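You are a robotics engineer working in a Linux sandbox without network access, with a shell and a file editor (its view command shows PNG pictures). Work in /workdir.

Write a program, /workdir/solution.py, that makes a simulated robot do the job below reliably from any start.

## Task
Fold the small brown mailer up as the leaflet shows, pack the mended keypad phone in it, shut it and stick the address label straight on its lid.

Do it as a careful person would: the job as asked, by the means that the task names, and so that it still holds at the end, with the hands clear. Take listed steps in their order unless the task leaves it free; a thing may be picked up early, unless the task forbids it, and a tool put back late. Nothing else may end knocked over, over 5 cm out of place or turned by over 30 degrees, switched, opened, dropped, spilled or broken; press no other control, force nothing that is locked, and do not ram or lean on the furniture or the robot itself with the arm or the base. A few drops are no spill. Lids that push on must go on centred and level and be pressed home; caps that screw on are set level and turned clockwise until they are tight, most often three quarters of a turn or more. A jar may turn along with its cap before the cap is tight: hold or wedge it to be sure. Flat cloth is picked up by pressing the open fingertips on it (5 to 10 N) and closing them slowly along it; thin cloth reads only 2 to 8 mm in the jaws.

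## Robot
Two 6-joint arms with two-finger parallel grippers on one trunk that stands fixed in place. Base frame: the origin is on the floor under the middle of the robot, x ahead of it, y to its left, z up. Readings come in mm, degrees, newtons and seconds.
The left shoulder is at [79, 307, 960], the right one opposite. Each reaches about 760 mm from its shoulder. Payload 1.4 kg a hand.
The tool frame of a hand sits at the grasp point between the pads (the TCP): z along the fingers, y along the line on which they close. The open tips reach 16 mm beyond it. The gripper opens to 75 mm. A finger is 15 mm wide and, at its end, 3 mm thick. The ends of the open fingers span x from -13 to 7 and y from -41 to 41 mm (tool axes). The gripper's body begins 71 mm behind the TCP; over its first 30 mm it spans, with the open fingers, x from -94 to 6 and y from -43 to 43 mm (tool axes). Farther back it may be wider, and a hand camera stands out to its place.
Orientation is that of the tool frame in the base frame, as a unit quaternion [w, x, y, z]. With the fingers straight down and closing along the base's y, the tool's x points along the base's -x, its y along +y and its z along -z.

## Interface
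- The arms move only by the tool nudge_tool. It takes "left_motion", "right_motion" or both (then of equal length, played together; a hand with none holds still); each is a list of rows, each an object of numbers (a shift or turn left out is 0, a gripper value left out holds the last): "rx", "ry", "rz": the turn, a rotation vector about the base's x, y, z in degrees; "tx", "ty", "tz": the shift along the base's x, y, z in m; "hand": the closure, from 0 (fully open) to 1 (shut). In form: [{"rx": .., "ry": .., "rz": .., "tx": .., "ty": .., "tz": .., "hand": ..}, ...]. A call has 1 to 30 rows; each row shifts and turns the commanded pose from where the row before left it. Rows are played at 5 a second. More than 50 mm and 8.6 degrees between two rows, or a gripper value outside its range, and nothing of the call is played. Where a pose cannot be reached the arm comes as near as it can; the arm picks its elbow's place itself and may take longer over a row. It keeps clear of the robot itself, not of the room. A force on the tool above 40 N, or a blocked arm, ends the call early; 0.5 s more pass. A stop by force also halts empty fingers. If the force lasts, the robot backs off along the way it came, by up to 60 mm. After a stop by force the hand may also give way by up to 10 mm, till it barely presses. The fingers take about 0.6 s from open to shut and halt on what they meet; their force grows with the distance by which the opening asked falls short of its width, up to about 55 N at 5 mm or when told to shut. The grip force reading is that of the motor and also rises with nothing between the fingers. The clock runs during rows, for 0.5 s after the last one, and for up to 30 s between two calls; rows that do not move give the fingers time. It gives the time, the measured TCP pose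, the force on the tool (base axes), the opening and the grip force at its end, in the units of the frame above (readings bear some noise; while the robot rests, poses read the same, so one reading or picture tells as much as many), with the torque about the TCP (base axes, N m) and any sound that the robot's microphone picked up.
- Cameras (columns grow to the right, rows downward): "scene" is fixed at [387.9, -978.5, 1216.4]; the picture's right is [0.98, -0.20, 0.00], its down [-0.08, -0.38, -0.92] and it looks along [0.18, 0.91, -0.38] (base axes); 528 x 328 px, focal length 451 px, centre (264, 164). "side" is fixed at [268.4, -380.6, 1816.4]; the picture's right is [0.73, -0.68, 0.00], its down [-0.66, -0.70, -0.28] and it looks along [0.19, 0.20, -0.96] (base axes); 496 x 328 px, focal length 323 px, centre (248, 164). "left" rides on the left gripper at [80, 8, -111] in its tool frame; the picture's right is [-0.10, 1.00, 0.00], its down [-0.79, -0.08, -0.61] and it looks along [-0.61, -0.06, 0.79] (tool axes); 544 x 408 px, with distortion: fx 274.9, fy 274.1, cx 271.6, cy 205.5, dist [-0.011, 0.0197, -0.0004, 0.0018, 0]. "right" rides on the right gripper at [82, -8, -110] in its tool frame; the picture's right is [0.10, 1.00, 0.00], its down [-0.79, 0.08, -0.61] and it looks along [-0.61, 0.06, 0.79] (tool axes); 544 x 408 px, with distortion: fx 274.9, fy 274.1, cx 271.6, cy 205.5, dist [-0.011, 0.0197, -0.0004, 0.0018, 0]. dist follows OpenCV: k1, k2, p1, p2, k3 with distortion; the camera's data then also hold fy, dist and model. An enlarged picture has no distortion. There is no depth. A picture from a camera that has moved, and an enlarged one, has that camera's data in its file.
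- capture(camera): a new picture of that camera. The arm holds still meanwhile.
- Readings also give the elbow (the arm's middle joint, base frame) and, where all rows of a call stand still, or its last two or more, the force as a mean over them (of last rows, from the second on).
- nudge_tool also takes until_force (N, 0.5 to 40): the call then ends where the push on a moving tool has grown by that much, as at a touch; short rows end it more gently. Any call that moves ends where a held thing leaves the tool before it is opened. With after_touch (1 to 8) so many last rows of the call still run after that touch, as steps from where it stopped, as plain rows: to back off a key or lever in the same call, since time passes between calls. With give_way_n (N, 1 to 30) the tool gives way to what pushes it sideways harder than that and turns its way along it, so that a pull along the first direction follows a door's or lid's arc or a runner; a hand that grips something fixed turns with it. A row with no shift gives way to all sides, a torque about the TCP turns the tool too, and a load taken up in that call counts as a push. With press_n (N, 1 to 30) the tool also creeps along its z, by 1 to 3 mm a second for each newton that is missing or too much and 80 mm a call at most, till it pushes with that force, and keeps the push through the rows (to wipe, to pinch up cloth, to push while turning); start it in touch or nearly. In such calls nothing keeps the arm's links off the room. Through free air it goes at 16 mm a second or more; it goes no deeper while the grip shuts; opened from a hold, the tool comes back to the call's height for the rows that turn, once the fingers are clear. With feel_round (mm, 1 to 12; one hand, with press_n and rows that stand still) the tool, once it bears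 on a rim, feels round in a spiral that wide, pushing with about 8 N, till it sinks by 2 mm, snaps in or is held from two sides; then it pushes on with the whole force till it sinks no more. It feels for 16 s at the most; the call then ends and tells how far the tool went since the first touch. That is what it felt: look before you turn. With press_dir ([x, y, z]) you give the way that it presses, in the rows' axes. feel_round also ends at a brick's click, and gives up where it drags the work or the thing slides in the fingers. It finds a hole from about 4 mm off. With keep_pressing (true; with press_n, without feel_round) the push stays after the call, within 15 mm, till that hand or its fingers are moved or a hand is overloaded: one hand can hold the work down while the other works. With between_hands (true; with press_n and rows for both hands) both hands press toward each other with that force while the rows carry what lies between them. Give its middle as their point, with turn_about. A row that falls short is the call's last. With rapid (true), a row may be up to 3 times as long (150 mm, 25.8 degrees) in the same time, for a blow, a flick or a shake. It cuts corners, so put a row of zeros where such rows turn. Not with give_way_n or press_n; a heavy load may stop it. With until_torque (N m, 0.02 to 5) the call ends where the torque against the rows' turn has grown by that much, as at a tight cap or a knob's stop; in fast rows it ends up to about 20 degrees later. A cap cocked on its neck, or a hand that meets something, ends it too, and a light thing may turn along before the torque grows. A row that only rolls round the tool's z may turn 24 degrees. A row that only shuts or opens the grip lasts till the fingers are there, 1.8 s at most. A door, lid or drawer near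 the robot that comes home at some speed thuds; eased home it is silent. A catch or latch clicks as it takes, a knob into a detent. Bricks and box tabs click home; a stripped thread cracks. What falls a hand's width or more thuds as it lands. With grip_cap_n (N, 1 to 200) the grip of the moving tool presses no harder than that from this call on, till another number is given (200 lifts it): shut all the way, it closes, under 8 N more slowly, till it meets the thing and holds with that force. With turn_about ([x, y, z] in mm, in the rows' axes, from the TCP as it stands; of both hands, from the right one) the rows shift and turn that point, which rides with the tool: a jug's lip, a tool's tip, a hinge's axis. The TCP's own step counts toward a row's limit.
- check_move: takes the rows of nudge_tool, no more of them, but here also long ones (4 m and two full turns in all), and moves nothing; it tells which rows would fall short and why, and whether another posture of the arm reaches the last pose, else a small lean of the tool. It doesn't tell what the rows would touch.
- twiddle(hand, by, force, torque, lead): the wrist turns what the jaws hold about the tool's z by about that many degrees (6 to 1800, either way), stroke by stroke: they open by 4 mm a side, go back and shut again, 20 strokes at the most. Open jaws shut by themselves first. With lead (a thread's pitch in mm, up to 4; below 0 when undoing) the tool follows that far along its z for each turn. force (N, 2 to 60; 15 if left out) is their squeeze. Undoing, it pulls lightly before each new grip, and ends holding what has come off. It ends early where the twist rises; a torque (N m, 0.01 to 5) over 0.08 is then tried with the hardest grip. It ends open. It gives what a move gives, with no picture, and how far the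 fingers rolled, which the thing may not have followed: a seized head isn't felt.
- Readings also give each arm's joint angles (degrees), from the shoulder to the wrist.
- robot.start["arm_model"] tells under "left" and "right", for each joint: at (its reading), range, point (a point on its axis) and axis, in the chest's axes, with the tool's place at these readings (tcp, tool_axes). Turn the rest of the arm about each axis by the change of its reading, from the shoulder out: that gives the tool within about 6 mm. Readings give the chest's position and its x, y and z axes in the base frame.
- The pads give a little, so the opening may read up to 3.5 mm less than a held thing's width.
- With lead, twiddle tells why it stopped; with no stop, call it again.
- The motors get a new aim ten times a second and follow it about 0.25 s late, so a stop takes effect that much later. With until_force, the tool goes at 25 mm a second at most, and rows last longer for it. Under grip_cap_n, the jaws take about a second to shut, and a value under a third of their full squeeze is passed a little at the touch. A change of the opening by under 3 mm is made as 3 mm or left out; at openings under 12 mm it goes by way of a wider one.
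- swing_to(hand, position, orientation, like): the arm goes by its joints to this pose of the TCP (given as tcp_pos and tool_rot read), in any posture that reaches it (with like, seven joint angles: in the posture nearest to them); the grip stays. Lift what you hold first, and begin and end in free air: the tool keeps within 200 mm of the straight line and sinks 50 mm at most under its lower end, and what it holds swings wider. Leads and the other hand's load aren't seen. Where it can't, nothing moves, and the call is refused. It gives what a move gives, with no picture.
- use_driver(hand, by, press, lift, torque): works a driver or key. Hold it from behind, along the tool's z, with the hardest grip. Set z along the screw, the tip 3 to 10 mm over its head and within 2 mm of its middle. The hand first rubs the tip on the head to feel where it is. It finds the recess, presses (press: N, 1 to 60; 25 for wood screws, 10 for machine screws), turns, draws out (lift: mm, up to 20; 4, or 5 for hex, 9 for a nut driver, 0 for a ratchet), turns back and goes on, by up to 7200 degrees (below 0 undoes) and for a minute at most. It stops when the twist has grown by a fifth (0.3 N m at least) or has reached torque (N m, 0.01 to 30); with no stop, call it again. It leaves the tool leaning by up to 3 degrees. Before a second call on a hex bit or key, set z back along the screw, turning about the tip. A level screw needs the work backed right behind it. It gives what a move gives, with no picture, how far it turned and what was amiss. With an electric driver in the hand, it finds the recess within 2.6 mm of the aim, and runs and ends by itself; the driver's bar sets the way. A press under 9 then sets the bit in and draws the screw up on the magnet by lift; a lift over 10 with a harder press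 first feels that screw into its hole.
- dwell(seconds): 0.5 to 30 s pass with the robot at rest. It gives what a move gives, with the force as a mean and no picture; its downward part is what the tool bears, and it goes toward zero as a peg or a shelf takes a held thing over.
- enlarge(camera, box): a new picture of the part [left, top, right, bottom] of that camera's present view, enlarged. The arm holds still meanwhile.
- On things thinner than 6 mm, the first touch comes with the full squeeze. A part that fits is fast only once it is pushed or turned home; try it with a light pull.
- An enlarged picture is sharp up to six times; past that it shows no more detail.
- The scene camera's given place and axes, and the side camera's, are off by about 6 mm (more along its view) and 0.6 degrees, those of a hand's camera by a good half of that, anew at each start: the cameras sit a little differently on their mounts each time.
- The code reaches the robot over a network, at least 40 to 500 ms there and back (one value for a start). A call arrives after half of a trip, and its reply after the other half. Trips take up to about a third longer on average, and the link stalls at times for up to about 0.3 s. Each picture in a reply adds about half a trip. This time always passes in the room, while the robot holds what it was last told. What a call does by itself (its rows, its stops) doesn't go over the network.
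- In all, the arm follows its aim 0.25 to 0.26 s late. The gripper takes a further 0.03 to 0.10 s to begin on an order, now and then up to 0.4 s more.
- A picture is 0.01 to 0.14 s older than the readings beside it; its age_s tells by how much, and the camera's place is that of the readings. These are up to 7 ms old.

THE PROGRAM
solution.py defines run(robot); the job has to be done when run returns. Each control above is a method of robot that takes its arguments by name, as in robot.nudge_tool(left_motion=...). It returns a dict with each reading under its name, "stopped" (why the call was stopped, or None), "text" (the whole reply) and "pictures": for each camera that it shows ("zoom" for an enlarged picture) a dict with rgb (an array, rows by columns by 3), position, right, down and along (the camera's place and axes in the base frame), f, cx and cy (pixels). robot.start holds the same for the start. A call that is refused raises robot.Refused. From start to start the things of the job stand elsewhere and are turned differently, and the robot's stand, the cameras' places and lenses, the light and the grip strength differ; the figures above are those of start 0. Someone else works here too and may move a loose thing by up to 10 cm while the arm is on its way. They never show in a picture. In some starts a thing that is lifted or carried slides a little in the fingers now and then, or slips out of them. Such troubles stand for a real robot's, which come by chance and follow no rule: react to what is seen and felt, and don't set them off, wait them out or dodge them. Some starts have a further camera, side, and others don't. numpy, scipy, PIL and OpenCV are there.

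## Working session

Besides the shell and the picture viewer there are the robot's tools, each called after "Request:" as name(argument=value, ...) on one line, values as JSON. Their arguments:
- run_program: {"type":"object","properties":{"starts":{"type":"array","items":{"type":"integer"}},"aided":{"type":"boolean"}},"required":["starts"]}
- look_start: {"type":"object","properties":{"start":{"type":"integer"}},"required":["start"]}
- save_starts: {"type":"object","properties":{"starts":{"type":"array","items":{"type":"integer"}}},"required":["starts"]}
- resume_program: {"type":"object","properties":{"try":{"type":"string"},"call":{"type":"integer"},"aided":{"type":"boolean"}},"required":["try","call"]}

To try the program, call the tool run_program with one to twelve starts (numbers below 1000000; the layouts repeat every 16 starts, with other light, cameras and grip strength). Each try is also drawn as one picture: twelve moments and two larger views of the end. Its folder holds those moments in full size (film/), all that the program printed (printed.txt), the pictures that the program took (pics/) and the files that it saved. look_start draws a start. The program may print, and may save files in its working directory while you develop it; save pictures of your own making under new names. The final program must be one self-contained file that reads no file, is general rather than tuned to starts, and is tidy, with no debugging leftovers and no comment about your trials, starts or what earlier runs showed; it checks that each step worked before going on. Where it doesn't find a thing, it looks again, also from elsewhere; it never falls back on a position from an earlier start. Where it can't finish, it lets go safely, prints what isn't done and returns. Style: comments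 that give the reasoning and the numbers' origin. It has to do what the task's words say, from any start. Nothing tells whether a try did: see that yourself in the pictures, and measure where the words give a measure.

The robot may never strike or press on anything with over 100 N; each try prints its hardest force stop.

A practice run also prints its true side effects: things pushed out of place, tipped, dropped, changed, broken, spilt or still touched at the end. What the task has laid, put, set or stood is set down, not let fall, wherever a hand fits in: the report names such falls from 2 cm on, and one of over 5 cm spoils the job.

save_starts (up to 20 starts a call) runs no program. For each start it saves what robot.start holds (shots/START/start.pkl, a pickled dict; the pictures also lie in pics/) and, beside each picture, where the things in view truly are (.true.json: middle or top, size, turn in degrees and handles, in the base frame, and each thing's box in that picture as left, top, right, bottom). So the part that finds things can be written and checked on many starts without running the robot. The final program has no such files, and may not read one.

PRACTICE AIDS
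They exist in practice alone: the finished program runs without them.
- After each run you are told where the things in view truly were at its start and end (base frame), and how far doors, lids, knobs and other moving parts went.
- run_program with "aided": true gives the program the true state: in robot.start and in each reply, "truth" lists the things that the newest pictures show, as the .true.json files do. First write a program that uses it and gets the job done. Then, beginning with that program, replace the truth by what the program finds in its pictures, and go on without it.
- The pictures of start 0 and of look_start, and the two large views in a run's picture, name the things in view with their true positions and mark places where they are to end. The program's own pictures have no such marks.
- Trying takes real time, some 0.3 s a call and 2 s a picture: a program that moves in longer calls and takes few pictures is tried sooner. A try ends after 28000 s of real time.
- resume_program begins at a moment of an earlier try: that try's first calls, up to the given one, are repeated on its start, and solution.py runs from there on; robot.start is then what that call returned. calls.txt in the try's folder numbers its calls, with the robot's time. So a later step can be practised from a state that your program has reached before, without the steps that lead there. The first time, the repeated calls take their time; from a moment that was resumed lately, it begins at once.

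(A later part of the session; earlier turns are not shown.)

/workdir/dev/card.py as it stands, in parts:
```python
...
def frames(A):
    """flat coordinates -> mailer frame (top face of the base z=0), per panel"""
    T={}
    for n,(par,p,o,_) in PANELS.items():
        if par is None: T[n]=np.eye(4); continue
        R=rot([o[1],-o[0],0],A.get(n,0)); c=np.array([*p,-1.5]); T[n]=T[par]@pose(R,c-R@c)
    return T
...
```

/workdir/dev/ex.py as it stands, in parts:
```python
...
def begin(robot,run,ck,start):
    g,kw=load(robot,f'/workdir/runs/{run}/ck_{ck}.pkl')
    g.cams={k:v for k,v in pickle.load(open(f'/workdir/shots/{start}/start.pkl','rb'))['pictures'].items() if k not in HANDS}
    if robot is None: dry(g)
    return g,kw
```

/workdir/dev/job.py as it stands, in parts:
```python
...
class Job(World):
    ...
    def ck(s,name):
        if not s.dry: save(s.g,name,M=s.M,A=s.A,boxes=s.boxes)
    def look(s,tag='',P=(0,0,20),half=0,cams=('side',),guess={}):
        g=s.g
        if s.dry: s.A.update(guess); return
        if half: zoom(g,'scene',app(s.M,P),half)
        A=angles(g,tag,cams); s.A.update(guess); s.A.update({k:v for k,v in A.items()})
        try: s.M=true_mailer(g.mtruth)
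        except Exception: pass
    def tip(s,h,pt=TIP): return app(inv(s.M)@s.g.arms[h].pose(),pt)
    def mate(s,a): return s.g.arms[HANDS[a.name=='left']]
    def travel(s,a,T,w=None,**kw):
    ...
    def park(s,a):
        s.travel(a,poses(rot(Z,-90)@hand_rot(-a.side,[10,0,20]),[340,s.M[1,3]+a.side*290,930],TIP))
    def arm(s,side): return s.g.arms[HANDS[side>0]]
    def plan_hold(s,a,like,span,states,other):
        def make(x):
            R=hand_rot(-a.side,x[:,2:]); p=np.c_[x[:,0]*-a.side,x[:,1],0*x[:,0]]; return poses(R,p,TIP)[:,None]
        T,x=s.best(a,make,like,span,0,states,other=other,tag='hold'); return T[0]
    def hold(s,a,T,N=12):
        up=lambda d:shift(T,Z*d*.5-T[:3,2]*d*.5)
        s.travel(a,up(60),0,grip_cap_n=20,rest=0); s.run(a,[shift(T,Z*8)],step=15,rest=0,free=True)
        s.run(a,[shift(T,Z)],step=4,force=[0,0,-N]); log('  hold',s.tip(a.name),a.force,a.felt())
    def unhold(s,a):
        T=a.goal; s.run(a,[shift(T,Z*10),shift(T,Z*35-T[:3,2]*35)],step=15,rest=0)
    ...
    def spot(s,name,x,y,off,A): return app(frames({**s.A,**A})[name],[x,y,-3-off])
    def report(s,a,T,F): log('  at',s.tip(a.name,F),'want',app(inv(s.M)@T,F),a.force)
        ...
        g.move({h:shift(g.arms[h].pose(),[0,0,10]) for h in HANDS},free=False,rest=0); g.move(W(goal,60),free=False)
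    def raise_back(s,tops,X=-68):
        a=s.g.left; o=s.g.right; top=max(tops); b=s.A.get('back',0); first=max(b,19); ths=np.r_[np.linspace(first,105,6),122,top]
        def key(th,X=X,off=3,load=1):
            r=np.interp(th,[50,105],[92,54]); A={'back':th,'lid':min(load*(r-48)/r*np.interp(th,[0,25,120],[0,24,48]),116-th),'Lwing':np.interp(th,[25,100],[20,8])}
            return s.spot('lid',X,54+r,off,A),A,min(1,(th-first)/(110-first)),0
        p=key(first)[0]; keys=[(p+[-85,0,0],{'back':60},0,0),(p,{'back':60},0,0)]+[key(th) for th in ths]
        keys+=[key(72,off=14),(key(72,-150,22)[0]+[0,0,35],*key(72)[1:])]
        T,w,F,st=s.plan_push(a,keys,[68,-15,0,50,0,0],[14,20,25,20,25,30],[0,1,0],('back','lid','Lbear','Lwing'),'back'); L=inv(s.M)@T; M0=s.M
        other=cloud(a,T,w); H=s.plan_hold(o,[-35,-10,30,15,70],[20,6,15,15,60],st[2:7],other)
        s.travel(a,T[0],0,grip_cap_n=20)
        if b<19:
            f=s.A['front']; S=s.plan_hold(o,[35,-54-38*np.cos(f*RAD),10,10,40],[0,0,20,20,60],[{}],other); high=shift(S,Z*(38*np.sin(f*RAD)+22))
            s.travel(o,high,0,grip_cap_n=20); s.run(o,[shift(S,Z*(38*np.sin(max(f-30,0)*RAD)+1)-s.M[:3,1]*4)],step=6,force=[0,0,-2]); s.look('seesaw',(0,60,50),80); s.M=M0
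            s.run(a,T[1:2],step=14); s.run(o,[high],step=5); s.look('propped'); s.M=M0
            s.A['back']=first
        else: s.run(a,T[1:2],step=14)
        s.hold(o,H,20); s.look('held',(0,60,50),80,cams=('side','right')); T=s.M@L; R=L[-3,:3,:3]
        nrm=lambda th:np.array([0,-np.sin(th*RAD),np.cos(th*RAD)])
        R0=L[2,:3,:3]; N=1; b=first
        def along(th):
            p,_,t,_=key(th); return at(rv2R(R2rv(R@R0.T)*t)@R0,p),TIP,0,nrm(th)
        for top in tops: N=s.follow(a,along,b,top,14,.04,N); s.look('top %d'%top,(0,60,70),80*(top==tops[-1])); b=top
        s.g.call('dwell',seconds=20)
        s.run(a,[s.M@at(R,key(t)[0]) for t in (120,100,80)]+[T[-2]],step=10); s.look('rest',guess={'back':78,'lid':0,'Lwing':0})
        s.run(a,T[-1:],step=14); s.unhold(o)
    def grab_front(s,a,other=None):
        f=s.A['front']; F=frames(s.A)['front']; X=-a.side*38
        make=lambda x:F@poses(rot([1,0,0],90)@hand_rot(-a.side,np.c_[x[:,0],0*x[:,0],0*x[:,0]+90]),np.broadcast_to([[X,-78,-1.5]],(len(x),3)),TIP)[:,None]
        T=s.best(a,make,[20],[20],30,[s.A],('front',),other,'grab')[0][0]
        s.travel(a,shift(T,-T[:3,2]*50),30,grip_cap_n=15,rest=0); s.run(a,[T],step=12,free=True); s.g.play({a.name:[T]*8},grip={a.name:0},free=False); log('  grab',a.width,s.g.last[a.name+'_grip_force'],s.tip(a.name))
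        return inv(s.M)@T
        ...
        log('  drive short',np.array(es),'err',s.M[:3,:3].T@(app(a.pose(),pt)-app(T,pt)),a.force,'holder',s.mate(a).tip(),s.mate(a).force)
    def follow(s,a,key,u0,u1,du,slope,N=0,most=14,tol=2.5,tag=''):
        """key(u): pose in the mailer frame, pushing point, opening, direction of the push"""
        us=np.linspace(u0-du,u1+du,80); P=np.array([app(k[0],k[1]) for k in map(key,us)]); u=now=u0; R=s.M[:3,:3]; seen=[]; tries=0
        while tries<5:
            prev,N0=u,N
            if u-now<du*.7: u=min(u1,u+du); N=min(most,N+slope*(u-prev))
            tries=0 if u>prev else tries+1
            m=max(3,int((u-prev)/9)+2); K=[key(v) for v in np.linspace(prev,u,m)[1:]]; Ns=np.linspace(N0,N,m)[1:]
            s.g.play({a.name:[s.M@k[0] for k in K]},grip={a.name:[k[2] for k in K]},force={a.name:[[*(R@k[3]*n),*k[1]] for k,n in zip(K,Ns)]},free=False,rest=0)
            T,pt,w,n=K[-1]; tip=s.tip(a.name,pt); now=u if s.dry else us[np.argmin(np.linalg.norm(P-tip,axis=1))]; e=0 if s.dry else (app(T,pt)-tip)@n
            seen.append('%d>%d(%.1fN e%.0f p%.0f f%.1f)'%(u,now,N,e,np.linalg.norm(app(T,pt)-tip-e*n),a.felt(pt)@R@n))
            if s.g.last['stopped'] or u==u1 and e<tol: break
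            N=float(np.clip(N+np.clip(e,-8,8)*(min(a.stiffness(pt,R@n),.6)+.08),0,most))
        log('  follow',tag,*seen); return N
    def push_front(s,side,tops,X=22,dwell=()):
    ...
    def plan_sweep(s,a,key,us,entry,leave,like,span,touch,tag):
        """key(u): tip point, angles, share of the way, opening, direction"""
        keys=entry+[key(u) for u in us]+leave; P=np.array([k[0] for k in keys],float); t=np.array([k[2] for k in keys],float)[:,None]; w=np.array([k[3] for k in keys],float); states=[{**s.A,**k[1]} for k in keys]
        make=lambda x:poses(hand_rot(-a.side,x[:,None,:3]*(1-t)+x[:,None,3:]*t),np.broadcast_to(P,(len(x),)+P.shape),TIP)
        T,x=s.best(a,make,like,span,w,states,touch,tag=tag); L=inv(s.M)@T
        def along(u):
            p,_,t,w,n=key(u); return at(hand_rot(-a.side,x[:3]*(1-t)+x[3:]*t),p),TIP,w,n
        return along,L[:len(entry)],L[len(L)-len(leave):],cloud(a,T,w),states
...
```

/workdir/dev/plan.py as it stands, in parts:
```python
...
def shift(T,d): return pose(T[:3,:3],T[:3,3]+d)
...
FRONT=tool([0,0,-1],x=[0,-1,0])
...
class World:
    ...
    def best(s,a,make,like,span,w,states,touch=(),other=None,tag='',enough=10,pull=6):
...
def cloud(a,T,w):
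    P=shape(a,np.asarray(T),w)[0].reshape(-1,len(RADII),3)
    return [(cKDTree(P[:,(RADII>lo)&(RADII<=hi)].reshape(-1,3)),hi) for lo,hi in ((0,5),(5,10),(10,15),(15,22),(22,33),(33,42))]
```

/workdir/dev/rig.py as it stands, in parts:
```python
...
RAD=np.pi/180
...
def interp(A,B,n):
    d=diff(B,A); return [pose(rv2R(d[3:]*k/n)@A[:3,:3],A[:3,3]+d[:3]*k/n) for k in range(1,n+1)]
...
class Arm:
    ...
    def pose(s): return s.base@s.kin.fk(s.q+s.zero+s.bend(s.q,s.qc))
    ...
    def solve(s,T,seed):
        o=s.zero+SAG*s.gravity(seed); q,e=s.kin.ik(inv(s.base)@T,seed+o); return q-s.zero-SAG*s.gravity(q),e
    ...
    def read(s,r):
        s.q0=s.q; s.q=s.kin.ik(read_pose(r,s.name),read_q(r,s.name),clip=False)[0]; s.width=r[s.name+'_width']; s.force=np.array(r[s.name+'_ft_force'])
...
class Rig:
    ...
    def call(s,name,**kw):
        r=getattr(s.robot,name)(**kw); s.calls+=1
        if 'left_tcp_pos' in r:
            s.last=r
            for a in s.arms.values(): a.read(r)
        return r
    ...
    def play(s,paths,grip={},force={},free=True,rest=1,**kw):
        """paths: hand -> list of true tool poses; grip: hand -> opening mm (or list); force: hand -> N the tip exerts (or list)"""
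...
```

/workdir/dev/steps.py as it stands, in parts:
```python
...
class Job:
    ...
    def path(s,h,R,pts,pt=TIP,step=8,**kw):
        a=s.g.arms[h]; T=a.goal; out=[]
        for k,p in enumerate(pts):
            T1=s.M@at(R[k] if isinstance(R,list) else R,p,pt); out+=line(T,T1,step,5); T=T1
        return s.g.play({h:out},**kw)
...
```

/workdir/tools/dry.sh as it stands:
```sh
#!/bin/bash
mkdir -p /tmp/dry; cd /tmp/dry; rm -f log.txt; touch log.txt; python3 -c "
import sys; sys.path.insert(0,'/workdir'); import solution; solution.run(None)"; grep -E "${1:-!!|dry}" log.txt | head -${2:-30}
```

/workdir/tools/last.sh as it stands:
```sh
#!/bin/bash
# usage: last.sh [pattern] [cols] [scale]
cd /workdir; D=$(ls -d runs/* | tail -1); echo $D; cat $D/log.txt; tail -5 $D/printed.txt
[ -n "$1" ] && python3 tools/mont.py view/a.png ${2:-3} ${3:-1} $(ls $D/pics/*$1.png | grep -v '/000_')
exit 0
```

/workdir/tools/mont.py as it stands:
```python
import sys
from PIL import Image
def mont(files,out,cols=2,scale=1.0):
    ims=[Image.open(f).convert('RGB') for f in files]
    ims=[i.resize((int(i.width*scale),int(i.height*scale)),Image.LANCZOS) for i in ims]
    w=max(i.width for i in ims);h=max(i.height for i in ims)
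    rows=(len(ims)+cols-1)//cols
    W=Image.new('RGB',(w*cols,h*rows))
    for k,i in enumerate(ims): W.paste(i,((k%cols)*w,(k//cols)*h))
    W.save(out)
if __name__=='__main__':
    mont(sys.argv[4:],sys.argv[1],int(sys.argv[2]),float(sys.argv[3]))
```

View /workdir/view/a.png

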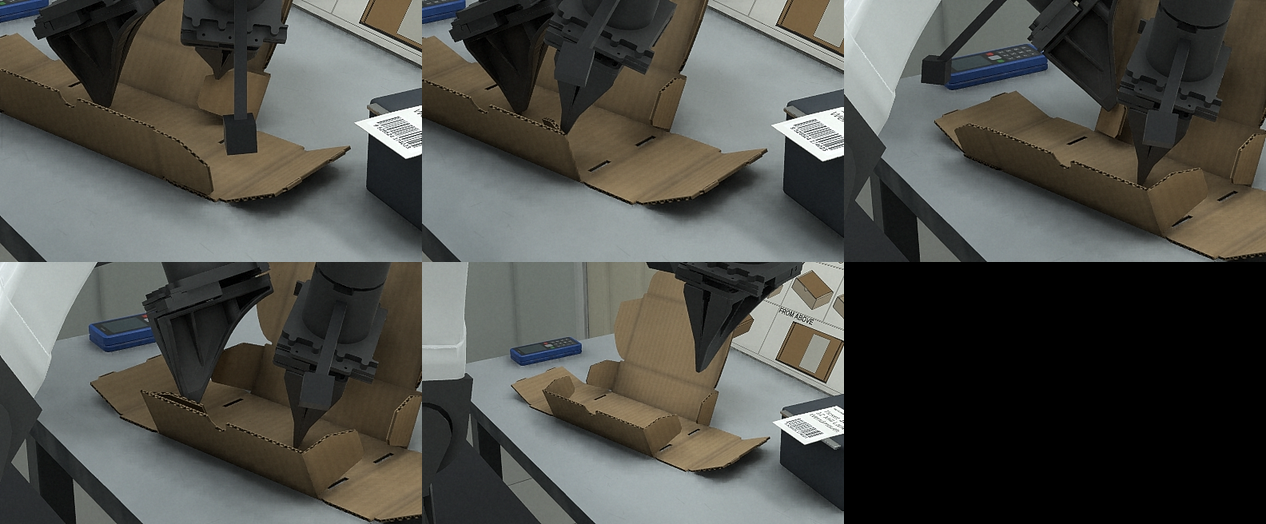

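```bash
cd /workdir; cat >> dev/job.py <<'E'
    def compliance(s,a,pt):
        T,J=a.kin.jac(a.q); A=J[:3]+np.cross(J[3:].T,T[:3,:3]@pt).T; return A@np.diag(1/KP+SAG)@A.T/1000
    def guide(s,a,key,us,F=(0,0,0),most=12,tol=5,tag='',watch=()):
        """key(u): pose in the mailer frame, point, opening"""
        R=s.M[:3,:3]; F=np.array(F,float); seen=[]
        for prev,u in zip(us,us[1:]):
            for n in range(3):
                K=[key(v) for v in np.linspace(prev,u,3)[1:]]; prev=u
                s.g.play({a.name:[s.M@k[0] for k in K]},grip={a.name:[k[2] for k in K]},force={a.name:[*(R@F),*K[-1][1]]},free=False,rest=0)
                T,pt,w=K[-1]; e=(app(T,pt)-s.tip(a.name,pt))*(not s.dry); C=R.T@s.compliance(a,pt)@R
                seen.append('%d:F%.0f,%.0f e%.0f,%.0f w%.0f'%(u,F[0],F[2],e[0],e[2],a.width-w))
                if s.g.last['stopped']: log('  guide',*seen); return F
                d=np.linalg.solve(C+np.eye(3)*.5,e*[1,0,1]); d*=min(1,2.5/np.linalg.norm(d+1e-9)); F=F+d*.8; F*=min(1,most/np.linalg.norm(F+1e-9))
                if np.hypot(e[0],e[2])<(tol if u==us[-1] else 2*tol): break
            if u in watch: log('  guide',' | '.join(seen)); seen=[]; s.look('u %d'%u,(-a.side*100,0,40),55)
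        log('  guide',' | '.join(seen)); return F
    def side(s,side,Y=-6,watch=()):
        a=s.arm(side); o=s.mate(a); S='R' if side>0 else 'L'; b=s.A[S+'in']; X=np.array([side,0,0.])
        def key(u,back=0):
            out=np.interp(u,[b,50,100,135,180,225,270],[0,22,48,60,82,88,90]); top=np.interp(u,[b,50,100,135,180],[0,3,19,35,49])+max(0,u-180-(out-82))*.5; A={S+'out':out,S+'top':top,S+'in':u-out-top}
            p=s.spot(S+'in',side*(148+np.interp(u,[b,50,100,200,250],[41,39,32,32,26])),Y,np.interp(u,[b,50,200,250],[4.5,3,2,1.5]),A)
            q=s.spot(S+'out',side*(93+np.interp(u,[180,235],[33,23])),Y,1.5,A); d=q-p
            lean=min(np.degrees(np.arctan2(-d[2],d@X)),58); w=np.linalg.norm(d)-3
            if u<135: lean=58; w=np.interp(u,[85,135],[0,key(135)[2]])
            pt=TIP+[0,side*(w/2+1.5),0]
            return at(rot([0,1,0],side*lean)@rot([1,0,0],back)@FRONT,p,pt),pt,w,A
        us=[b,35,50,65,80,100,118,135,150,165,180,195,210,225,240,255,270]; ws=np.array([key(u)[2] for u in us]); states=[{**s.A,**key(u)[3]} for u in us]
        K=[key(u) for u in us]; about=lambda k,back:k[0]@pose(None,k[1])@pose(rot([0,1,0],-back))@pose(None,-k[1])
        T,x=s.best(a,lambda x:np.array([[about(k,v[0]) for k in K] for v in x]),[8],[22],ws,states,(S+'in',S+'top',S+'out',S+'fear',S+'bear'),tag='side')
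        along=lambda u:key(u,x[0])[:3]
        if s.dry:
            for u in us: k=key(u,x[0]); log('key',u,np.array(list(k[3].values())),app(k[0],k[1]),'w%.0f lean %.0f'%(k[2],np.degrees(np.arctan2(-k[0][0,2]*side,-k[0][2,2]))),np.abs(k[0]-about(key(u),x[0])).max().round(2))
        H=s.plan_hold(o,[10,0,25,5,40],[25,12,20,20,80],[s.A],cloud(a,T,ws)); T0=s.M@along(b)[0]; out=s.M[:3,:3]@X
        s.travel(a,shift(T0,out*30+Z*40),0,grip_cap_n=20,rest=0); s.hold(o,H,20); s.run(a,[shift(T0,out*18)],step=10,free=True); s.report(a,a.goal,TIP); s.run(a,[T0],step=5); s.report(a,T0,TIP)
        F=s.guide(a,along,us,-X*.5+Z*.5,watch=watch); s.ck(S+'folded')
        s.finish_side(a,F,S); s.unhold(o)
    def finish_side(s,a,F,S):
        g=s.g; T=a.goal; R=s.M[:3,:3]
        g.play({a.name:[T]*6},grip={a.name:0},force={a.name:R@F},free=False); log('  w',a.width); s.look('squeezed')
        g.play({a.name:[T]*3},force={a.name:R@(F-Z*6)},free=False); s.look('pressed')
        g.play({a.name:[T]*3},grip={a.name:26},force={a.name:R@F*.5},free=False); s.run(a,[shift(T,Z*50)],step=12); s.look('free',(-a.side*100,0,40),55,guess={S+n:90 for n in ('out','top','in')})
E
cat > solution.py <<'E'
import sys; sys.path.insert(0,'/workdir/dev')
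from job import *
def run(robot):
    g,kw=begin(robot,'033_start10','ears',10); j=Job(g,**kw)
    j.side(1,watch=(65,135,180,225,270))
    j.park(g.left); j.park(g.right); j.look('end',(0,0,40),80,cams=('side',)); j.ck('side1')
E
tools/dry.sh 'plan|!!|room|aim|key'
```

```text
  plan side right [30] {'feeder': -30, 'Rfear': 6, 'Rout': 7}Traceback (most recent call last):
  File "<string>", line 2, in <module>
    import sys; sys.path.insert(0,'/workdir'); import solution; solution.run(None)
                                                                ~~~~~~~~~~~~^^^^^^
  File "/workdir/solution.py", line 5, in run
    j.side(1,watch=(65,135,180,225,270))
    ~~~~~~^^^^^^^^^^^^^^^^^^^^^^^^^^^^^^
  File "/workdir/dev/job.py", line 243, in side
    T,x=s.best(a,lambda x:np.array([[about(k,v[0]) for k in K] for v in x]),[8],[22],ws,states,(S+'in',S+'top',S+'out',S+'fear',S+'bear'),tag='side')
        ~~~~~~^^^^^^^^^^^^^^^^^^^^^^^^^^^^^^^^^^^^^^^^^^^^^^^^^^^^^^^^^^^^^^^^^^^^^^^^^^^^^^^^^^^^^^^^^^^^^^^^^^^^^^^^^^^^^^^^^^^^^^^^^^^^^^^^^^^^^^^
  File "/workdir/dev/plan.py", line 77, in best
    assert s.spare>-15 and y.get('reach',0)>-6,y
           ^^^^^^^^^^^^^^^^^^^^^^^^^^^^^^^^^^^
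AssertionError: {'feeder': -30, 'Rfear': 6, 'Rout': 7}
```

```bash
cd /workdir; sed -i 's/j.side(1,/j.side(-1,/' solution.py; tools/dry.sh 'plan|!!|room|aim|key'
```

```text
  plan side left [20] {'Ltop': 9, 'phone': 9, 'Lout': 9}
key 20 [ 0.  0. 20.] [-188.6   -6.     6.9] w0 lean 58 0.0
key 35 [11.   1.5 22.5] [-182.7   -6.    27.8] w0 lean 58 0.0
key 50 [22.  3. 25.] [-172.4   -6.    46.4] w0 lean 58 0.0
key 65 [29.8  7.8 27.4] [-159.8   -6.    58.2] w0 lean 58 0.0
key 80 [37.6 12.6 29.8] [-145.8   -6.    66.7] w0 lean 58 0.0
key 100 [48. 19. 33.] [-126.4   -6.    72.9] w14 lean 58 0.0
key 118 [54.2 27.2 36.6] [-110.7   -6.    74.5] w31 lean 58 0.0
key 135 [60. 35. 40.] [-96.5  -6.   72.5] w46 lean 58 0.0
key 150 [67.3 39.7 43. ] [-83.7  -6.   68.8] w45 lean 58 0.0
key 165 [74.7 44.3 46. ] [-72.4  -6.   62.8] w43 lean 46 0.0
key 180 [82. 49. 49.] [-63.1  -6.   54.9] w42 lean 33 0.0
key 195 [84.  55.5 55.5] [-60.9  -6.   45.9] w39 lean 25 0.0
key 210 [86. 62. 62.] [-62.   -6.   37.6] w35 lean 18 0.0
key 225 [88.  68.5 68.5] [-65.5  -6.   31.1] w29 lean 14 0.0
key 240 [88.7 75.7 75.7] [-71.1  -6.   26.4] w23 lean 11 0.0
key 255 [89.3 82.8 82.8] [-77.   -6.   23.1] w16 lean 5 0.0
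key 270 [90. 90. 90.] [-83.   -6.   20.5] w10 lean -4 0.0
  plan hold right [17 -2 29  9 22] {'lid': 10, 'Rwing': 12, 'tuck': 16}
```

Request:
resume_program(try="033_start10", call=287, aided=true)

```text
start 10: the program ran to its end; ended at 528 s after 56 calls; force stops 0; side effects: none; picture: runs/034_start10/film.png
truly, at the start (base frame, mm): small brown mailer middle [401.0, 29.0, 741.0], turned -82.0 degrees; mended keypad phone middle [525.0, 246.0, 748.0], turned -43.0 degrees; small brown mailer inside top [405.0, 29.0, 743.0], turned -82.0 degrees; address label middle [524.0, -251.0, 815.0], turned -97.0 degrees; small brown mailer left inner wall middle [376.0, 199.0, 741.0], turned to 0.0 degrees (shut 90.0, open 0.0); small brown mailer left wall top middle [380.0, 172.0, 741.0], turned to 0.0 degrees (shut 90.0, open 0.0); label feeder middle [562.0, -256.0, 777.0], turned -97.0 degrees; small brown mailer left front ear middle [309.0, 130.0, 741.0], turned to -0.0 degrees (shut 90.0, open 0.0); small brown mailer left outer wall middle [384.0, 145.0, 741.0], turned to 0.0 degrees (shut 90.0, open 0.0); small brown mailer right inner wall middle [425.0, -141.0, 741.0], turned to 0.0 degrees (shut 90.0, open 0.0); small brown mailer right front ear middle [341.0, -94.0, 741.0], turned to -0.0 degrees (shut 90.0, open 0.0); small brown mailer right wall top middle [421.0, -115.0, 741.0], turned to 0.0 degrees (shut 90.0, open 0.0); small brown mailer left back ear middle [461.0, 151.0, 741.0], turned to 0.0 degrees (shut 90.0, open 0.0)
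truly, at the end (base frame, mm): small brown mailer middle [432.0, 8.0, 741.0], turned -74.0 degrees; mended keypad phone middle [448.0, 310.0, 748.0], turned 0.0 degrees; small brown mailer inside top [436.0, 9.0, 743.0], turned -74.0 degrees; address label middle [524.0, -251.0, 815.0], turned -97.0 degrees; small brown mailer left inner wall middle [404.0, 108.0, 806.0], turned to 53.9 degrees (shut 90.0, open 0.0); small brown mailer left wall top middle [399.0, 123.0, 786.0], turned to 20.9 degrees (shut 90.0, open 0.0); small brown mailer left lid wing middle [494.0, 128.0, 836.0], turned to 1.4 degrees (shut 90.0, open 0.0); small brown mailer right front ear middle [418.0, -94.0, 771.0], turned to 80.8 degrees (shut 90.0, open 0.0); small brown mailer left outer wall middle [403.0, 110.0, 762.0], turned to 57.8 degrees (shut 90.0, open 0.0); small brown mailer right inner wall middle [479.0, -156.0, 751.0], turned to 23.8 degrees (shut 90.0, open 0.0); small brown mailer left front ear middle [367.0, 86.0, 771.0], turned to 81.4 degrees (shut 90.0, open 0.0); small brown mailer left back ear middle [446.0, 109.0, 771.0], turned to 80.7 degrees (shut 90.0, open 0.0); label feeder middle [562.0, -256.0, 777.0], turned -97.0 degrees; small brown mailer right wall top middle [472.0, -132.0, 742.0], turned to 0.5 degrees (shut 90.0, open 0.0); small brown mailer right outer wall middle [464.0, -105.0, 742.0], turned to 0.0 degrees (shut 90.0, open 0.0); small brown mailer right lid wing middle [535.0, -60.0, 841.0], turned to 50.6 degrees (shut 90.0, open 0.0)
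truly, parts that move: small brown mailer left inner wall turns from 90 (shut) to 0 (open) degrees: 0 at the start, 0 to 97.7 on the way, 53.9 at the end; small brown mailer left wall top turns from 90 (shut) to 0 (open) degrees: 0 at the start, 0 to 43.2 on the way, 20.9 at the end; small brown mailer left front ear turns from 90 (shut) to 0 (open) degrees: -0 at the start, -6.8 to 157.3 on the way, 81.4 at the end; small brown mailer left outer wall turns from 90 (shut) to 0 (open) degrees: 0 at the start, 0 to 100.3 on the way, 57.8 at the end; small brown mailer right inner wall turns from 90 (shut) to 0 (open) degrees: 0 at the start, 0 to 23.8 on the way, 23.8 at the end; small brown mailer right front ear turns from 90 (shut) to 0 (open) degrees: -0 at the start, -0.5 to 156 on the way, 80.8 at the end; small brown mailer right wall top turns from 90 (shut) to 0 (open) degrees: 0 at the start, 0 to 0.5 on the way, 0.5 at the end; small brown mailer left back ear turns from 90 (shut) to 0 (open) degrees: 0 at the start, -1.2 to 156.6 on the way, 80.7 at the end
```

```bash
cd /workdir; tools/last.sh zoom 4 0.7 | grep -v plan
```

```text
runs/034_start10
  hold [18.  -1.1  2.9] [-4.2 -3.1 23.1] [  1.2   1.  -19. ]
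  at [-208.3   -0.     7.8] want [-207.4   -6.     5.6] [-1.3  1.9  4.3]
  at [-188.9   -4.9    6. ] want [-189.4   -6.     5.6] [0.7 1.9 3.9]
  guide 35:F0,0 e-2,-0 w0 | 50:F-0,1 e1,3 w0 | 65:F-0,1 e1,0 w0
   [u 65 #298] ([432.0, 9.0, 741.0], -74.0, 0) Lbear=80 Lfear=81 Lin=37 Lout=22 Ltop=9 Rbear=75 Rfear=80 back=64 front=67 | seen 12
  guide 80:F0,1 e0,-1 w0 | 100:F0,1 e-2,-5 w0 | 118:F1,0 e-1,-2 w0 | 135:F1,-0 e-3,-8 w-0
   [u 135 #304] ([432.0, 9.0, 741.0], -74.0, 0) Lbear=81 Lfear=82 Lin=38 Lout=73 Ltop=9 Lwing=1 Rbear=75 Rfear=80 back=64 front=67 | seen 12
  guide 150:F1,-2 e-3,-6 w1 | 165:F1,-2 e-7,-8 w0 | 165:F-0,-3 e-4,-5 w0 | 180:F-0,-3 e-4,-4 w-1
   [u 180 #310] ([432.0, 9.0, 741.0], -74.0, 0) Lbear=111 Lfear=115 Lin=48 Lout=98 Ltop=26 Lwing=1 Rbear=75 Rfear=80 back=64 front=67 | seen 12
  guide 195:F-1,-4 e-2,-3 w2 | 210:F-1,-4 e-7,-10 w0 | 210:F-0,-6 e-6,-9 w0 | 210:F0,-8 e-7,-8 w0 | 225:F0,-10 e-9,-15 w2 | 225:F1,-11 e-8,-14 w2 | 225:F1,-11 e-8,-13 w2
   [u 225 #319] ([432.0, 9.0, 741.0], -74.0, 0) Lbear=116 Lfear=119 Lin=61 Lout=100 Ltop=38 Lwing=1 Rbear=75 Rfear=80 back=65 front=66 | seen 12
  guide 240:F1,-11 e-12,-18 w8 | 240:F1,-11 e-11,-17 w8 | 240:F1,-11 e-11,-17 w7 | 255:F1,-11 e-15,-21 w13 | 255:F1,-11 e-13,-20 w13 | 255:F1,-11 e-13,-19 w12 | 270:F1,-11 e-17,-24 w18 | 270:F1,-11 e-16,-23 w17 | 270:F1,-11 e-15,-23 w17
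   [u 270 #330] ([432.0, 9.0, 741.0], -74.0, 0) Lbear=114 Lfear=116 Lin=76 Lout=98 Ltop=29 Lwing=1 Rbear=75 Rfear=80 back=67 front=68 | seen 12
  guide 
== checkpoint Lfolded call 330 t 511.1
  w 26.0
   [squeezed #332] ([432.0, 9.0, 741.0], -74.0, 0) Lbear=112 Lfear=114 Lin=84 Lout=98 Ltop=23 Lwing=1 Rbear=75 Rfear=80 back=68 front=69 | seen 12
   [pressed #334] ([432.0, 9.0, 741.0], -74.0, 0) Lbear=111 Lfear=113 Lin=86 Lout=98 Ltop=23 Lwing=1 Rbear=75 Rfear=80 back=68 front=69 | seen 12
   [free #338] ([432.0, 9.0, 741.0], -74.0, 0) Lbear=80 Lfear=81 Lin=64 Lout=70 Ltop=24 Lwing=1 Rbear=75 Rfear=80 back=67 front=67 | seen 12
   [end #343] ([432.0, 8.0, 741.0], -74.0, 0) Lbear=80 Lfear=81 Lin=53 Lout=57 Ltop=20 Lwing=1 Rfear=80 Rin=23 Rwing=50 | seen 11
== checkpoint side1 call 343 t 527.1
```

View /workdir/view/a.png

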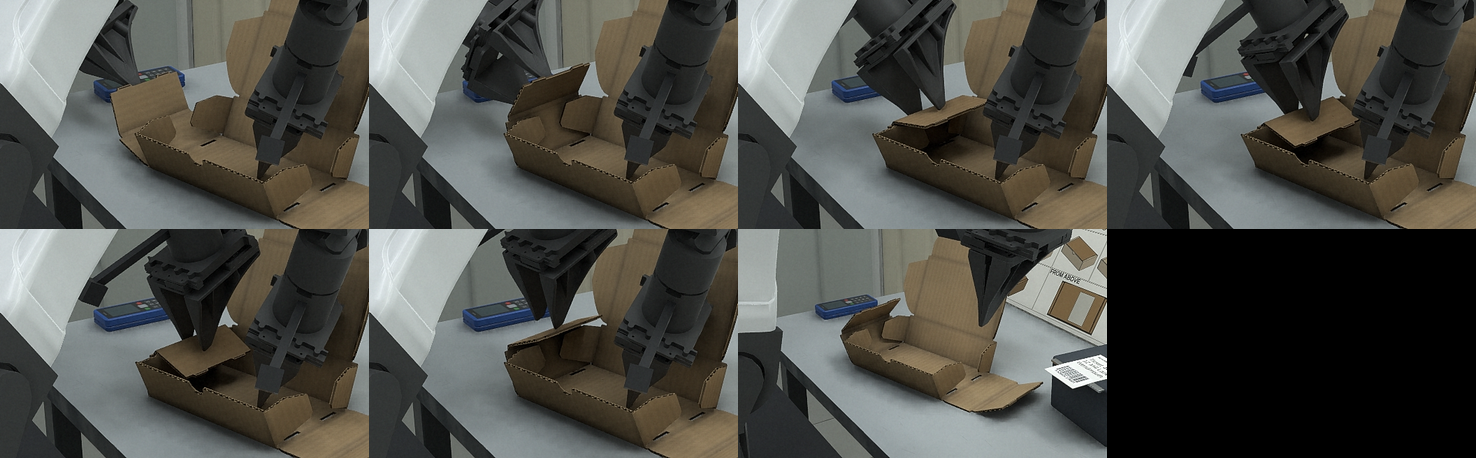

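```bash
cd /workdir; python3 - <<'E'
s=open('dev/job.py').read()
s=s.replace("s.g.call('dwell',seconds=20)","s.g.call('dwell',seconds=10); s.look('dwelt')").replace("most=14,tol=2.5","most=18,tol=2.5")
s=s.replace("keys+=[key(72,off=14),(key(72,-150,22)[0]+[0,0,35],*key(72)[1:])]","keys+=[key(78,off=16),(key(78,-150,40)[0]+[0,0,45],*key(78)[1:])]")
s=s.replace("for t in (120,100,80)]+[T[-2]],step=10); s.look('rest',guess={'back':78,'lid':0,'Lwing':0})","for t in (140,120,100,85)]+[T[-2]],step=10); s.look('rest',guess={'back':90,'lid':-15,'Lwing':0,'Lbear':-30,'Rbear':-30})")
s=s.replace("np.r_[np.linspace(first,105,6),122,top]","np.r_[np.linspace(first,105,6),128,top]")
open('dev/job.py','w').write(s)
E
cat > solution.py <<'E'
import sys; sys.path.insert(0,'/workdir/dev')
from job import *
def run(robot):
    g,kw=begin(robot,'032_start10','front',10); j=Job(g,**kw); j.park(g.right)
    j.raise_back([135,155]); j.ck('back'); j.park(g.right)
    j.push_front(1,[135,155],X=14,dwell=[10])
    j.park(g.left); j.park(g.right); j.look('end',(0,0,40),80,cams=('side','left','right')); j.ck('walls')
E
tools/dry.sh 'plan|!!|room|aim|key'
```

```text
  plan back left [ 63 -21   3  55  -5  -2] {'Lwing': 1, 'phone': 4, 'table': 5}
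  plan hold right [-37 -10  29  22  81] {'tuck': 10, 'other': 11, 'table': 19}
  plan hold right [ 35 -83  10  10  40] {'table': 25, 'trunk': 71, 'other': 77}
  plan front right [36 24 90 40  6 90] {'tuck': 10, 'front': 16, 'Rfear': 18}
  plan hold left [ 39  29  42  11 123] {'Lfear': 9, 'front': 9, 'Lwing': 9}
```

Request:
resume_program(try="032_start10", call=168, aided=true)

```text
start 10: the program ran to its end; ended at 353 s after 62 calls; force stops 1, the hardest at 44 N; side effects: none; picture: runs/035_start10/film.png
truly, at the start (base frame, mm): small brown mailer middle [401.0, 29.0, 741.0], turned -82.0 degrees; mended keypad phone middle [525.0, 246.0, 748.0], turned -43.0 degrees; small brown mailer inside top [405.0, 29.0, 743.0], turned -82.0 degrees; address label middle [524.0, -251.0, 815.0], turned -97.0 degrees; small brown mailer left inner wall middle [376.0, 199.0, 741.0], turned to 0.0 degrees (shut 90.0, open 0.0); small brown mailer left wall top middle [380.0, 172.0, 741.0], turned to 0.0 degrees (shut 90.0, open 0.0); label feeder middle [562.0, -256.0, 777.0], turned -97.0 degrees; small brown mailer left front ear middle [309.0, 130.0, 741.0], turned to -0.0 degrees (shut 90.0, open 0.0); small brown mailer left outer wall middle [384.0, 145.0, 741.0], turned to 0.0 degrees (shut 90.0, open 0.0); small brown mailer right inner wall middle [425.0, -141.0, 741.0], turned to 0.0 degrees (shut 90.0, open 0.0); small brown mailer right front ear middle [341.0, -94.0, 741.0], turned to -0.0 degrees (shut 90.0, open 0.0); small brown mailer right wall top middle [421.0, -115.0, 741.0], turned to 0.0 degrees (shut 90.0, open 0.0); small brown mailer left back ear middle [461.0, 151.0, 741.0], turned to 0.0 degrees (shut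 90.0, open 0.0)
truly, at the end (base frame, mm): small brown mailer middle [442.0, 16.0, 742.0], turned -89.0 degrees; mended keypad phone middle [448.0, 310.0, 748.0], turned 0.0 degrees; small brown mailer inside top [446.0, 17.0, 743.0], turned -89.0 degrees; address label middle [524.0, -251.0, 815.0], turned -97.0 degrees; small brown mailer left inner wall middle [437.0, 187.0, 750.0], turned to 20.2 degrees (shut 90.0, open 0.0); small brown mailer right inner wall middle [446.0, -153.0, 752.0], turned to 23.9 degrees (shut 90.0, open 0.0); small brown mailer right front ear middle [377.0, -92.0, 766.0], turned to -42.9 degrees (shut 90.0, open 0.0); small brown mailer left front ear middle [371.0, 122.0, 766.0], turned to -42.9 degrees (shut 90.0, open 0.0); small brown mailer left wall top middle [438.0, 161.0, 742.0], turned to 0.5 degrees (shut 90.0, open 0.0); small brown mailer right wall top middle [445.0, -128.0, 742.0], turned to 0.5 degrees (shut 90.0, open 0.0); label feeder middle [562.0, -256.0, 777.0], turned -97.0 degrees; small brown mailer left outer wall middle [439.0, 134.0, 742.0], turned to 0.2 degrees (shut 90.0, open 0.0); small brown mailer right outer wall middle [445.0, -101.0, 742.0], turned to 0.2 degrees (shut 90.0, open 0.0); small brown mailer left back ear middle [515.0, 132.0, 742.0], turned to 0.2 degrees (shut 90.0, open 0.0); small brown mailer right back ear middle [521.0, -95.0, 742.0], turned to 0.6 degrees (shut 90.0, open 0.0); small brown mailer front wall middle [390.0, 15.0, 765.0], turned to 95.5 degrees (shut 90.0, open 0.0)
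truly, parts that move: small brown mailer left inner wall turns from 90 (shut) to 0 (open) degrees: 0 at the start, 0 to 20.3 on the way, 20.2 at the end; small brown mailer left wall top turns from 90 (shut) to 0 (open) degrees: 0 at the start, 0 to 0.5 on the way, 0.5 at the end; small brown mailer left front ear turns from 90 (shut) to 0 (open) degrees: -0 at the start, -75.3 to 0.1 on the way, -42.9 at the end; small brown mailer left outer wall turns from 90 (shut) to 0 (open) degrees: 0 at the start, 0 to 2.3 on the way, 0.2 at the end; small brown mailer right inner wall turns from 90 (shut) to 0 (open) degrees: 0 at the start, 0 to 23.9 on the way, 23.9 at the end; small brown mailer right front ear turns from 90 (shut) to 0 (open) degrees: -0 at the start, -75.3 to -0 on the way, -42.9 at the end; small brown mailer right wall top turns from 90 (shut) to 0 (open) degrees: 0 at the start, 0 to 0.6 on the way, 0.5 at the end; small brown mailer left back ear turns from 90 (shut) to 0 (open) degrees: 0 at the start, 0 to 0.3 on the way, 0.2 at the end
```

```bash
cd /workdir; tools/last.sh zoom 3 0.8 | grep -v plan
```

```text
runs/035_start10
   [seesaw #174] ([414.0, 32.0, 760.0], -74.0, 20) Lin=20 Rin=23 front=26 | seen 12
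   [propped #177] ([431.0, 21.0, 764.0], -82.0, 9) Lin=20 front=32 | seen 12
  hold [-34.1  -9.4   2.1] [-3.5 -3.8 25.8] [  0.6   1.  -19.3]
   [held #183] ([433.0, 21.0, 749.0], -83.0, 8) Lin=20 Lout=2 Lwing=8 Rout=2 back=8 front=32 | seen 12
  !! left short by 26
  note#184 stops so far: 1, the hardest at 44 N | stopped in row 2 (right hand): the force on the tool passed its limit at 44 N (the readings are from after the stop); the commanded pose is now the measured one
  follow  33>28(1.6N e6 p27 f0.0)
   [top 135 #185] ([441.0, 17.0, 741.0], -89.0, 0) Lin=20 Lout=1 front=32 | seen 12
  follow  149>159(2.1N e-9 p4 f1.4) 155>162(0.4N e-6 p5 f0.6)
   [top 155 #189] ([441.0, 17.0, 741.0], -89.0, 0) Lin=20 Lout=1 front=32 | seen 12
   [dwelt #191] ([441.0, 17.0, 741.0], -89.0, 0) Lin=20 Lout=1 front=32 | seen 12
   [rest #193] ([441.0, 17.0, 741.0], -89.0, 0) Lin=20 Lout=1 front=32 | seen 12
== checkpoint back call 195 t 293.7
  hold [-22.   24.9   2.8] [-3.2  2.6 23.5] [ -0.2  -1.6 -21.8]
  at [  13.4 -113.2    9.2] want [  14.  -105.1   12.1] [-0.1  1.6  2.2]
  drive short [5.4 1. ] err [-3.6 -1.   0.2] [-3.9 -2.4  2.3] holder [465.7  39.5 745.7] [-1.2  2.5 23.4]
  follow  46>47(1.2N e-2 p6 f2.7) 60>59(1.6N e1 p6 f2.8) 74>72(2.4N e1 p6 f1.9) 88>82(3.3N e4 p6 f1.5) 102>97(4.8N e3 p7 f1.8) 116>114(6.2N e2 p7 f2.1) 130>132(7.3N e-1 p7 f2.0) 135>134(7.2N e1 p7 f1.7)
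   [top 135 #212] ([441.0, 17.0, 741.0], -89.0, 0) Lfear=-2 Lin=20 Rfear=-2 front=136 | seen 12
  follow  149>138(7.9N e7 p7 f3.9) 149>139(10.6N e6 p7 f10.5) 155>143(13.3N e8 p7 f13.4) 155>147(16.2N e5 p6 f13.1) 155>153(17.9N e1 p7 f12.4)
   [top 155 #218] ([441.0, 17.0, 741.0], -89.0, 0) Lfear=-74 Lin=20 Rfear=-74 front=159 | seen 12
   [dwelt #220] ([441.0, 17.0, 741.0], -89.0, 0) Lfear=-75 Lin=20 Rfear=-75 front=159 | seen 12
   [rest #222] ([442.0, 17.0, 741.0], -89.0, 0) Lfear=-42 Lin=20 Rfear=-42 front=95 | seen 12
   [end #230] ([442.0, 16.0, 742.0], -89.0, 0) Lfear=-42 Lin=20 Rfear=-42 Rin=23 front=95 | seen 11
== checkpoint walls call 230 t 352.6
```

View /workdir/view/a.png

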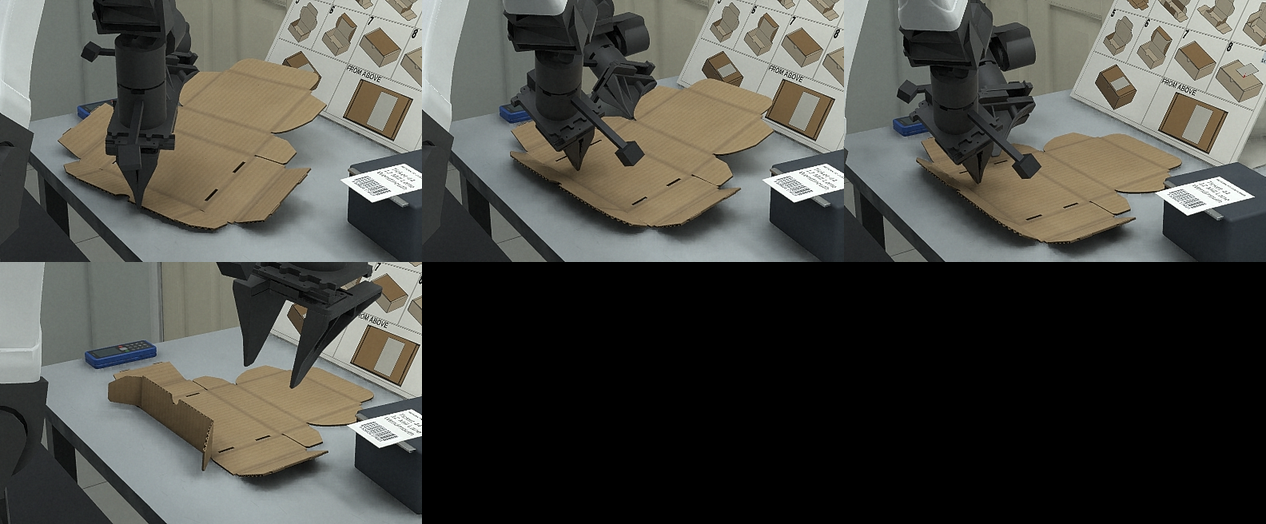

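```bash
cd /workdir; python3 - <<'E'
s=open('dev/card.py').read()
s=s.replace("        if par is None: T[n]=np.eye(4); continue","        if par is None: R=rot([1,0,0],A.get('tilt',0)); c=np.array([0,-54,-3.]); T[n]=pose(R,c-R@c); continue")
open('dev/card.py','w').write(s)
s=open('dev/job.py').read()
i=s.index('    def raise_back'); j=s.index('    def grab_front')
s=s[:i]+'''    def back_key(s,first,X=-68):
        def key(th,off=3,X=X):
            r=np.interp(th,[45,105],[88,53]); A={'back':th,'lid':min((r-48)/r*np.interp(th,[0,25,120],[0,15,40]),118-th),'Lwing':np.interp(th,[25,100],[20,8])}
            return s.spot('lid',X,54+r,off,A),A,min(1,(th-first)/(110-first)),0,np.array([0,-np.sin(th*RAD),np.cos(th*RAD)])
        return key
    def raise_back(s,tops):
        a=s.g.left; o=s.g.right; top=max(tops); first=22; key=s.back_key(first); f=s.A['front']; M0=s.M
        p=key(first)[0]; tipped={'tilt':f-13,'front':f-13,'back':-6,'Lwing':10}; last=key(80,16)
        along,entry,leave,other,st=s.plan_sweep(a,key,np.r_[np.linspace(first,105,6),128,top],[(p+[-85,0,0],tipped,0,0),(p,tipped,0,0)],[last,(key(80,40,-150)[0]+[0,0,45],*last[1:])],[68,-15,0,50,0,0],[14,20,25,20,25,30],('back','lid','Lbear','Lwing'),'back')
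        S=s.plan_hold(o,[25,-84,10,10,40],[0,0,20,20,60],[{}],other); high=shift(S,Z*(30*np.tan(f*RAD)+22))
        H1=s.plan_hold(o,[-30,18,30,10,60],[20,6,15,15,60],st[2:5],other); H2=s.plan_hold(o,[-40,-30,30,25,80],[15,4,15,12,60],st[2:9],other)
        s.travel(a,s.M@entry[0],0,grip_cap_n=20)
        s.travel(o,high,0,grip_cap_n=20,rest=0); s.run(o,[shift(S,Z*2)],step=6,force=[0,0,-3],rest=0); s.run(o,[shift(S,Z)],force=[0,0,-12]); s.look('seesaw',(0,60,50),80); s.M=M0
        s.run(a,s.M@entry[1:],step=14); s.run(o,[high],step=5); s.look('propped'); s.A['back']=first
        s.hold(o,s.M@inv(M0)@H1,22); s.look('held',(0,60,50),80)
        N=s.follow(a,along,first,70,16,.02,1.5,tol=6); s.look('broken')
        s.run(a,[s.M@along(u)[0] for u in (55,38)],step=10,rest=0); s.A['back']=38; s.unhold(o); s.hold(o,s.M@inv(M0)@H2,20); s.look('held',cams=('side','right')); b=38; N=.5
        for top in tops: N=s.follow(a,along,b,top,15,.04,N); s.look('top %d'%top,(0,60,70),80*(top==tops[-1])); b=top
        s.g.call('dwell',seconds=10); s.look('dwelt')
        s.run(a,[s.M@along(u)[0] for u in (140,120,100,85)]+list(s.M@leave),step=10); s.look('rest',guess={'back':90,'lid':-15,'Lwing':0,'Lbear':-30,'Rbear':-30}); s.unhold(o)
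'''+s[j:]
open('dev/job.py','w').write(s)
E
sed -i 's/j.raise_back(\[135,155\])/j.raise_back([135,152])/; s/\[135,155\],X=14/[135,150],X=14/' solution.py; tools/dry.sh 'plan|!!|room|aim|key'
```

```text
  plan back left [ 65 -11   1  48  -2   1] {'Lwing': 1, 'phone': 2, 'lid': 13}
  plan hold right [ 25 -84  10  10  40] {'table': 25, 'trunk': 67, 'other': 71}
  plan hold right [-27  18  31   9  57] {'other': 10, 'table': 20, 'lid': 25}
  plan hold right [-41 -30  24  32  93] {'tuck': 10, 'front': 10, 'table': 16}
  plan front right [35 24 90 40  5 90] {'tuck': 10, 'Rfear': 16, 'front': 17}
  plan hold left [ 38  27  43   8 126] {'front': 8, 'Lwing': 8, 'lid': 9}
```

Request:
resume_program(try="032_start10", call=168, aided=true)

```text
start 10: the program ran to its end; ended at 387 s after 84 calls; force stops 3, the hardest at 48 N; side effects: none; picture: runs/036_start10/film.png
truly, at the start (base frame, mm): small brown mailer middle [401.0, 29.0, 741.0], turned -82.0 degrees; mended keypad phone middle [525.0, 246.0, 748.0], turned -43.0 degrees; small brown mailer inside top [405.0, 29.0, 743.0], turned -82.0 degrees; address label middle [524.0, -251.0, 815.0], turned -97.0 degrees; small brown mailer left inner wall middle [376.0, 199.0, 741.0], turned to 0.0 degrees (shut 90.0, open 0.0); small brown mailer left wall top middle [380.0, 172.0, 741.0], turned to 0.0 degrees (shut 90.0, open 0.0); label feeder middle [562.0, -256.0, 777.0], turned -97.0 degrees; small brown mailer left front ear middle [309.0, 130.0, 741.0], turned to -0.0 degrees (shut 90.0, open 0.0); small brown mailer left outer wall middle [384.0, 145.0, 741.0], turned to 0.0 degrees (shut 90.0, open 0.0); small brown mailer right inner wall middle [425.0, -141.0, 741.0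], turned to 0.0 degrees (shut 90.0, open 0.0); small brown mailer right front ear middle [341.0, -94.0, 741.0], turned to -0.0 degrees (shut 90.0, open 0.0); small brown mailer right wall top middle [421.0, -115.0, 741.0], turned to 0.0 degrees (shut 90.0, open 0.0); small brown mailer left back ear middle [461.0, 151.0, 741.0], turned to 0.0 degrees (shut 90.0, open 0.0)
truly, at the end (base frame, mm): small brown mailer middle [358.0, -77.0, 742.0], turned -55.0 degrees; mended keypad phone middle [448.0, 310.0, 748.0], turned 0.0 degrees; small brown mailer inside top [361.0, -74.0, 743.0], turned -55.0 degrees; address label middle [524.0, -251.0, 815.0], turned -97.0 degrees; small brown mailer left lid wing middle [420.0, 86.0, 791.0], turned to 23.8 degrees (shut 90.0, open 0.0); small brown mailer left back ear middle [354.0, 59.0, 752.0], turned to -4.3 degrees (shut 90.0, open 0.0); small brown mailer left inner wall middle [261.0, 63.0, 752.0], turned to 20.2 degrees (shut 90.0, open 0.0); small brown mailer right front ear middle [363.0, -211.0, 754.0], turned to 1.1 degrees (shut 90.0, open 0.0); small brown mailer left wall top middle [275.0, 42.0, 743.0], turned to 0.4 degrees (shut 90.0, open 0.0); small brown mailer right inner wall middle [454.0, -216.0, 753.0], turned to 24.9 degrees (shut 90.0, open 0.0); small brown mailer left outer wall middle [291.0, 20.0, 743.0], turned to 0.8 degrees (shut 90.0, open 0.0); small brown mailer right wall top middle [441.0, -196.0, 742.0], turned to 1.3 degrees (shut 90.0, open 0.0); small brown mailer tuck flap middle [533.0, 45.0, 808.0], turned to 0.9 degrees (shut 90.0, open 0.0); small brown mailer lid middle [477.0, 6.0, 784.0], turned to -11.0 degrees (shut 90.0, open 0.0); small brown mailer right outer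 wall middle [425.0, -173.0, 742.0], turned to 0.8 degrees (shut 90.0, open 0.0); label feeder middle [562.0, -256.0, 777.0], turned -97.0 degrees
truly, parts that move: small brown mailer left inner wall turns from 90 (shut) to 0 (open) degrees: 0 at the start, 0 to 20.3 on the way, 20.2 at the end; small brown mailer left wall top turns from 90 (shut) to 0 (open) degrees: 0 at the start, 0 to 0.5 on the way, 0.4 at the end; small brown mailer left front ear turns from 90 (shut) to 0 (open) degrees: -0 at the start, -0 to 0.1 on the way, 0.1 at the end; small brown mailer left outer wall turns from 90 (shut) to 0 (open) degrees: 0 at the start, 0 to 1.9 on the way, 0.8 at the end; small brown mailer right inner wall turns from 90 (shut) to 0 (open) degrees: 0 at the start, 0 to 24.9 on the way, 24.9 at the end; small brown mailer right front ear turns from 90 (shut) to 0 (open) degrees: -0 at the start, -0 to 1.1 on the way, 1.1 at the end; small brown mailer right wall top turns from 90 (shut) to 0 (open) degrees: 0 at the start, 0 to 1.3 on the way, 1.3 at the end; small brown mailer left back ear turns from 90 (shut) to 0 (open) degrees: 0 at the start, -21.5 to 0.3 on the way, -4.3 at the end
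```

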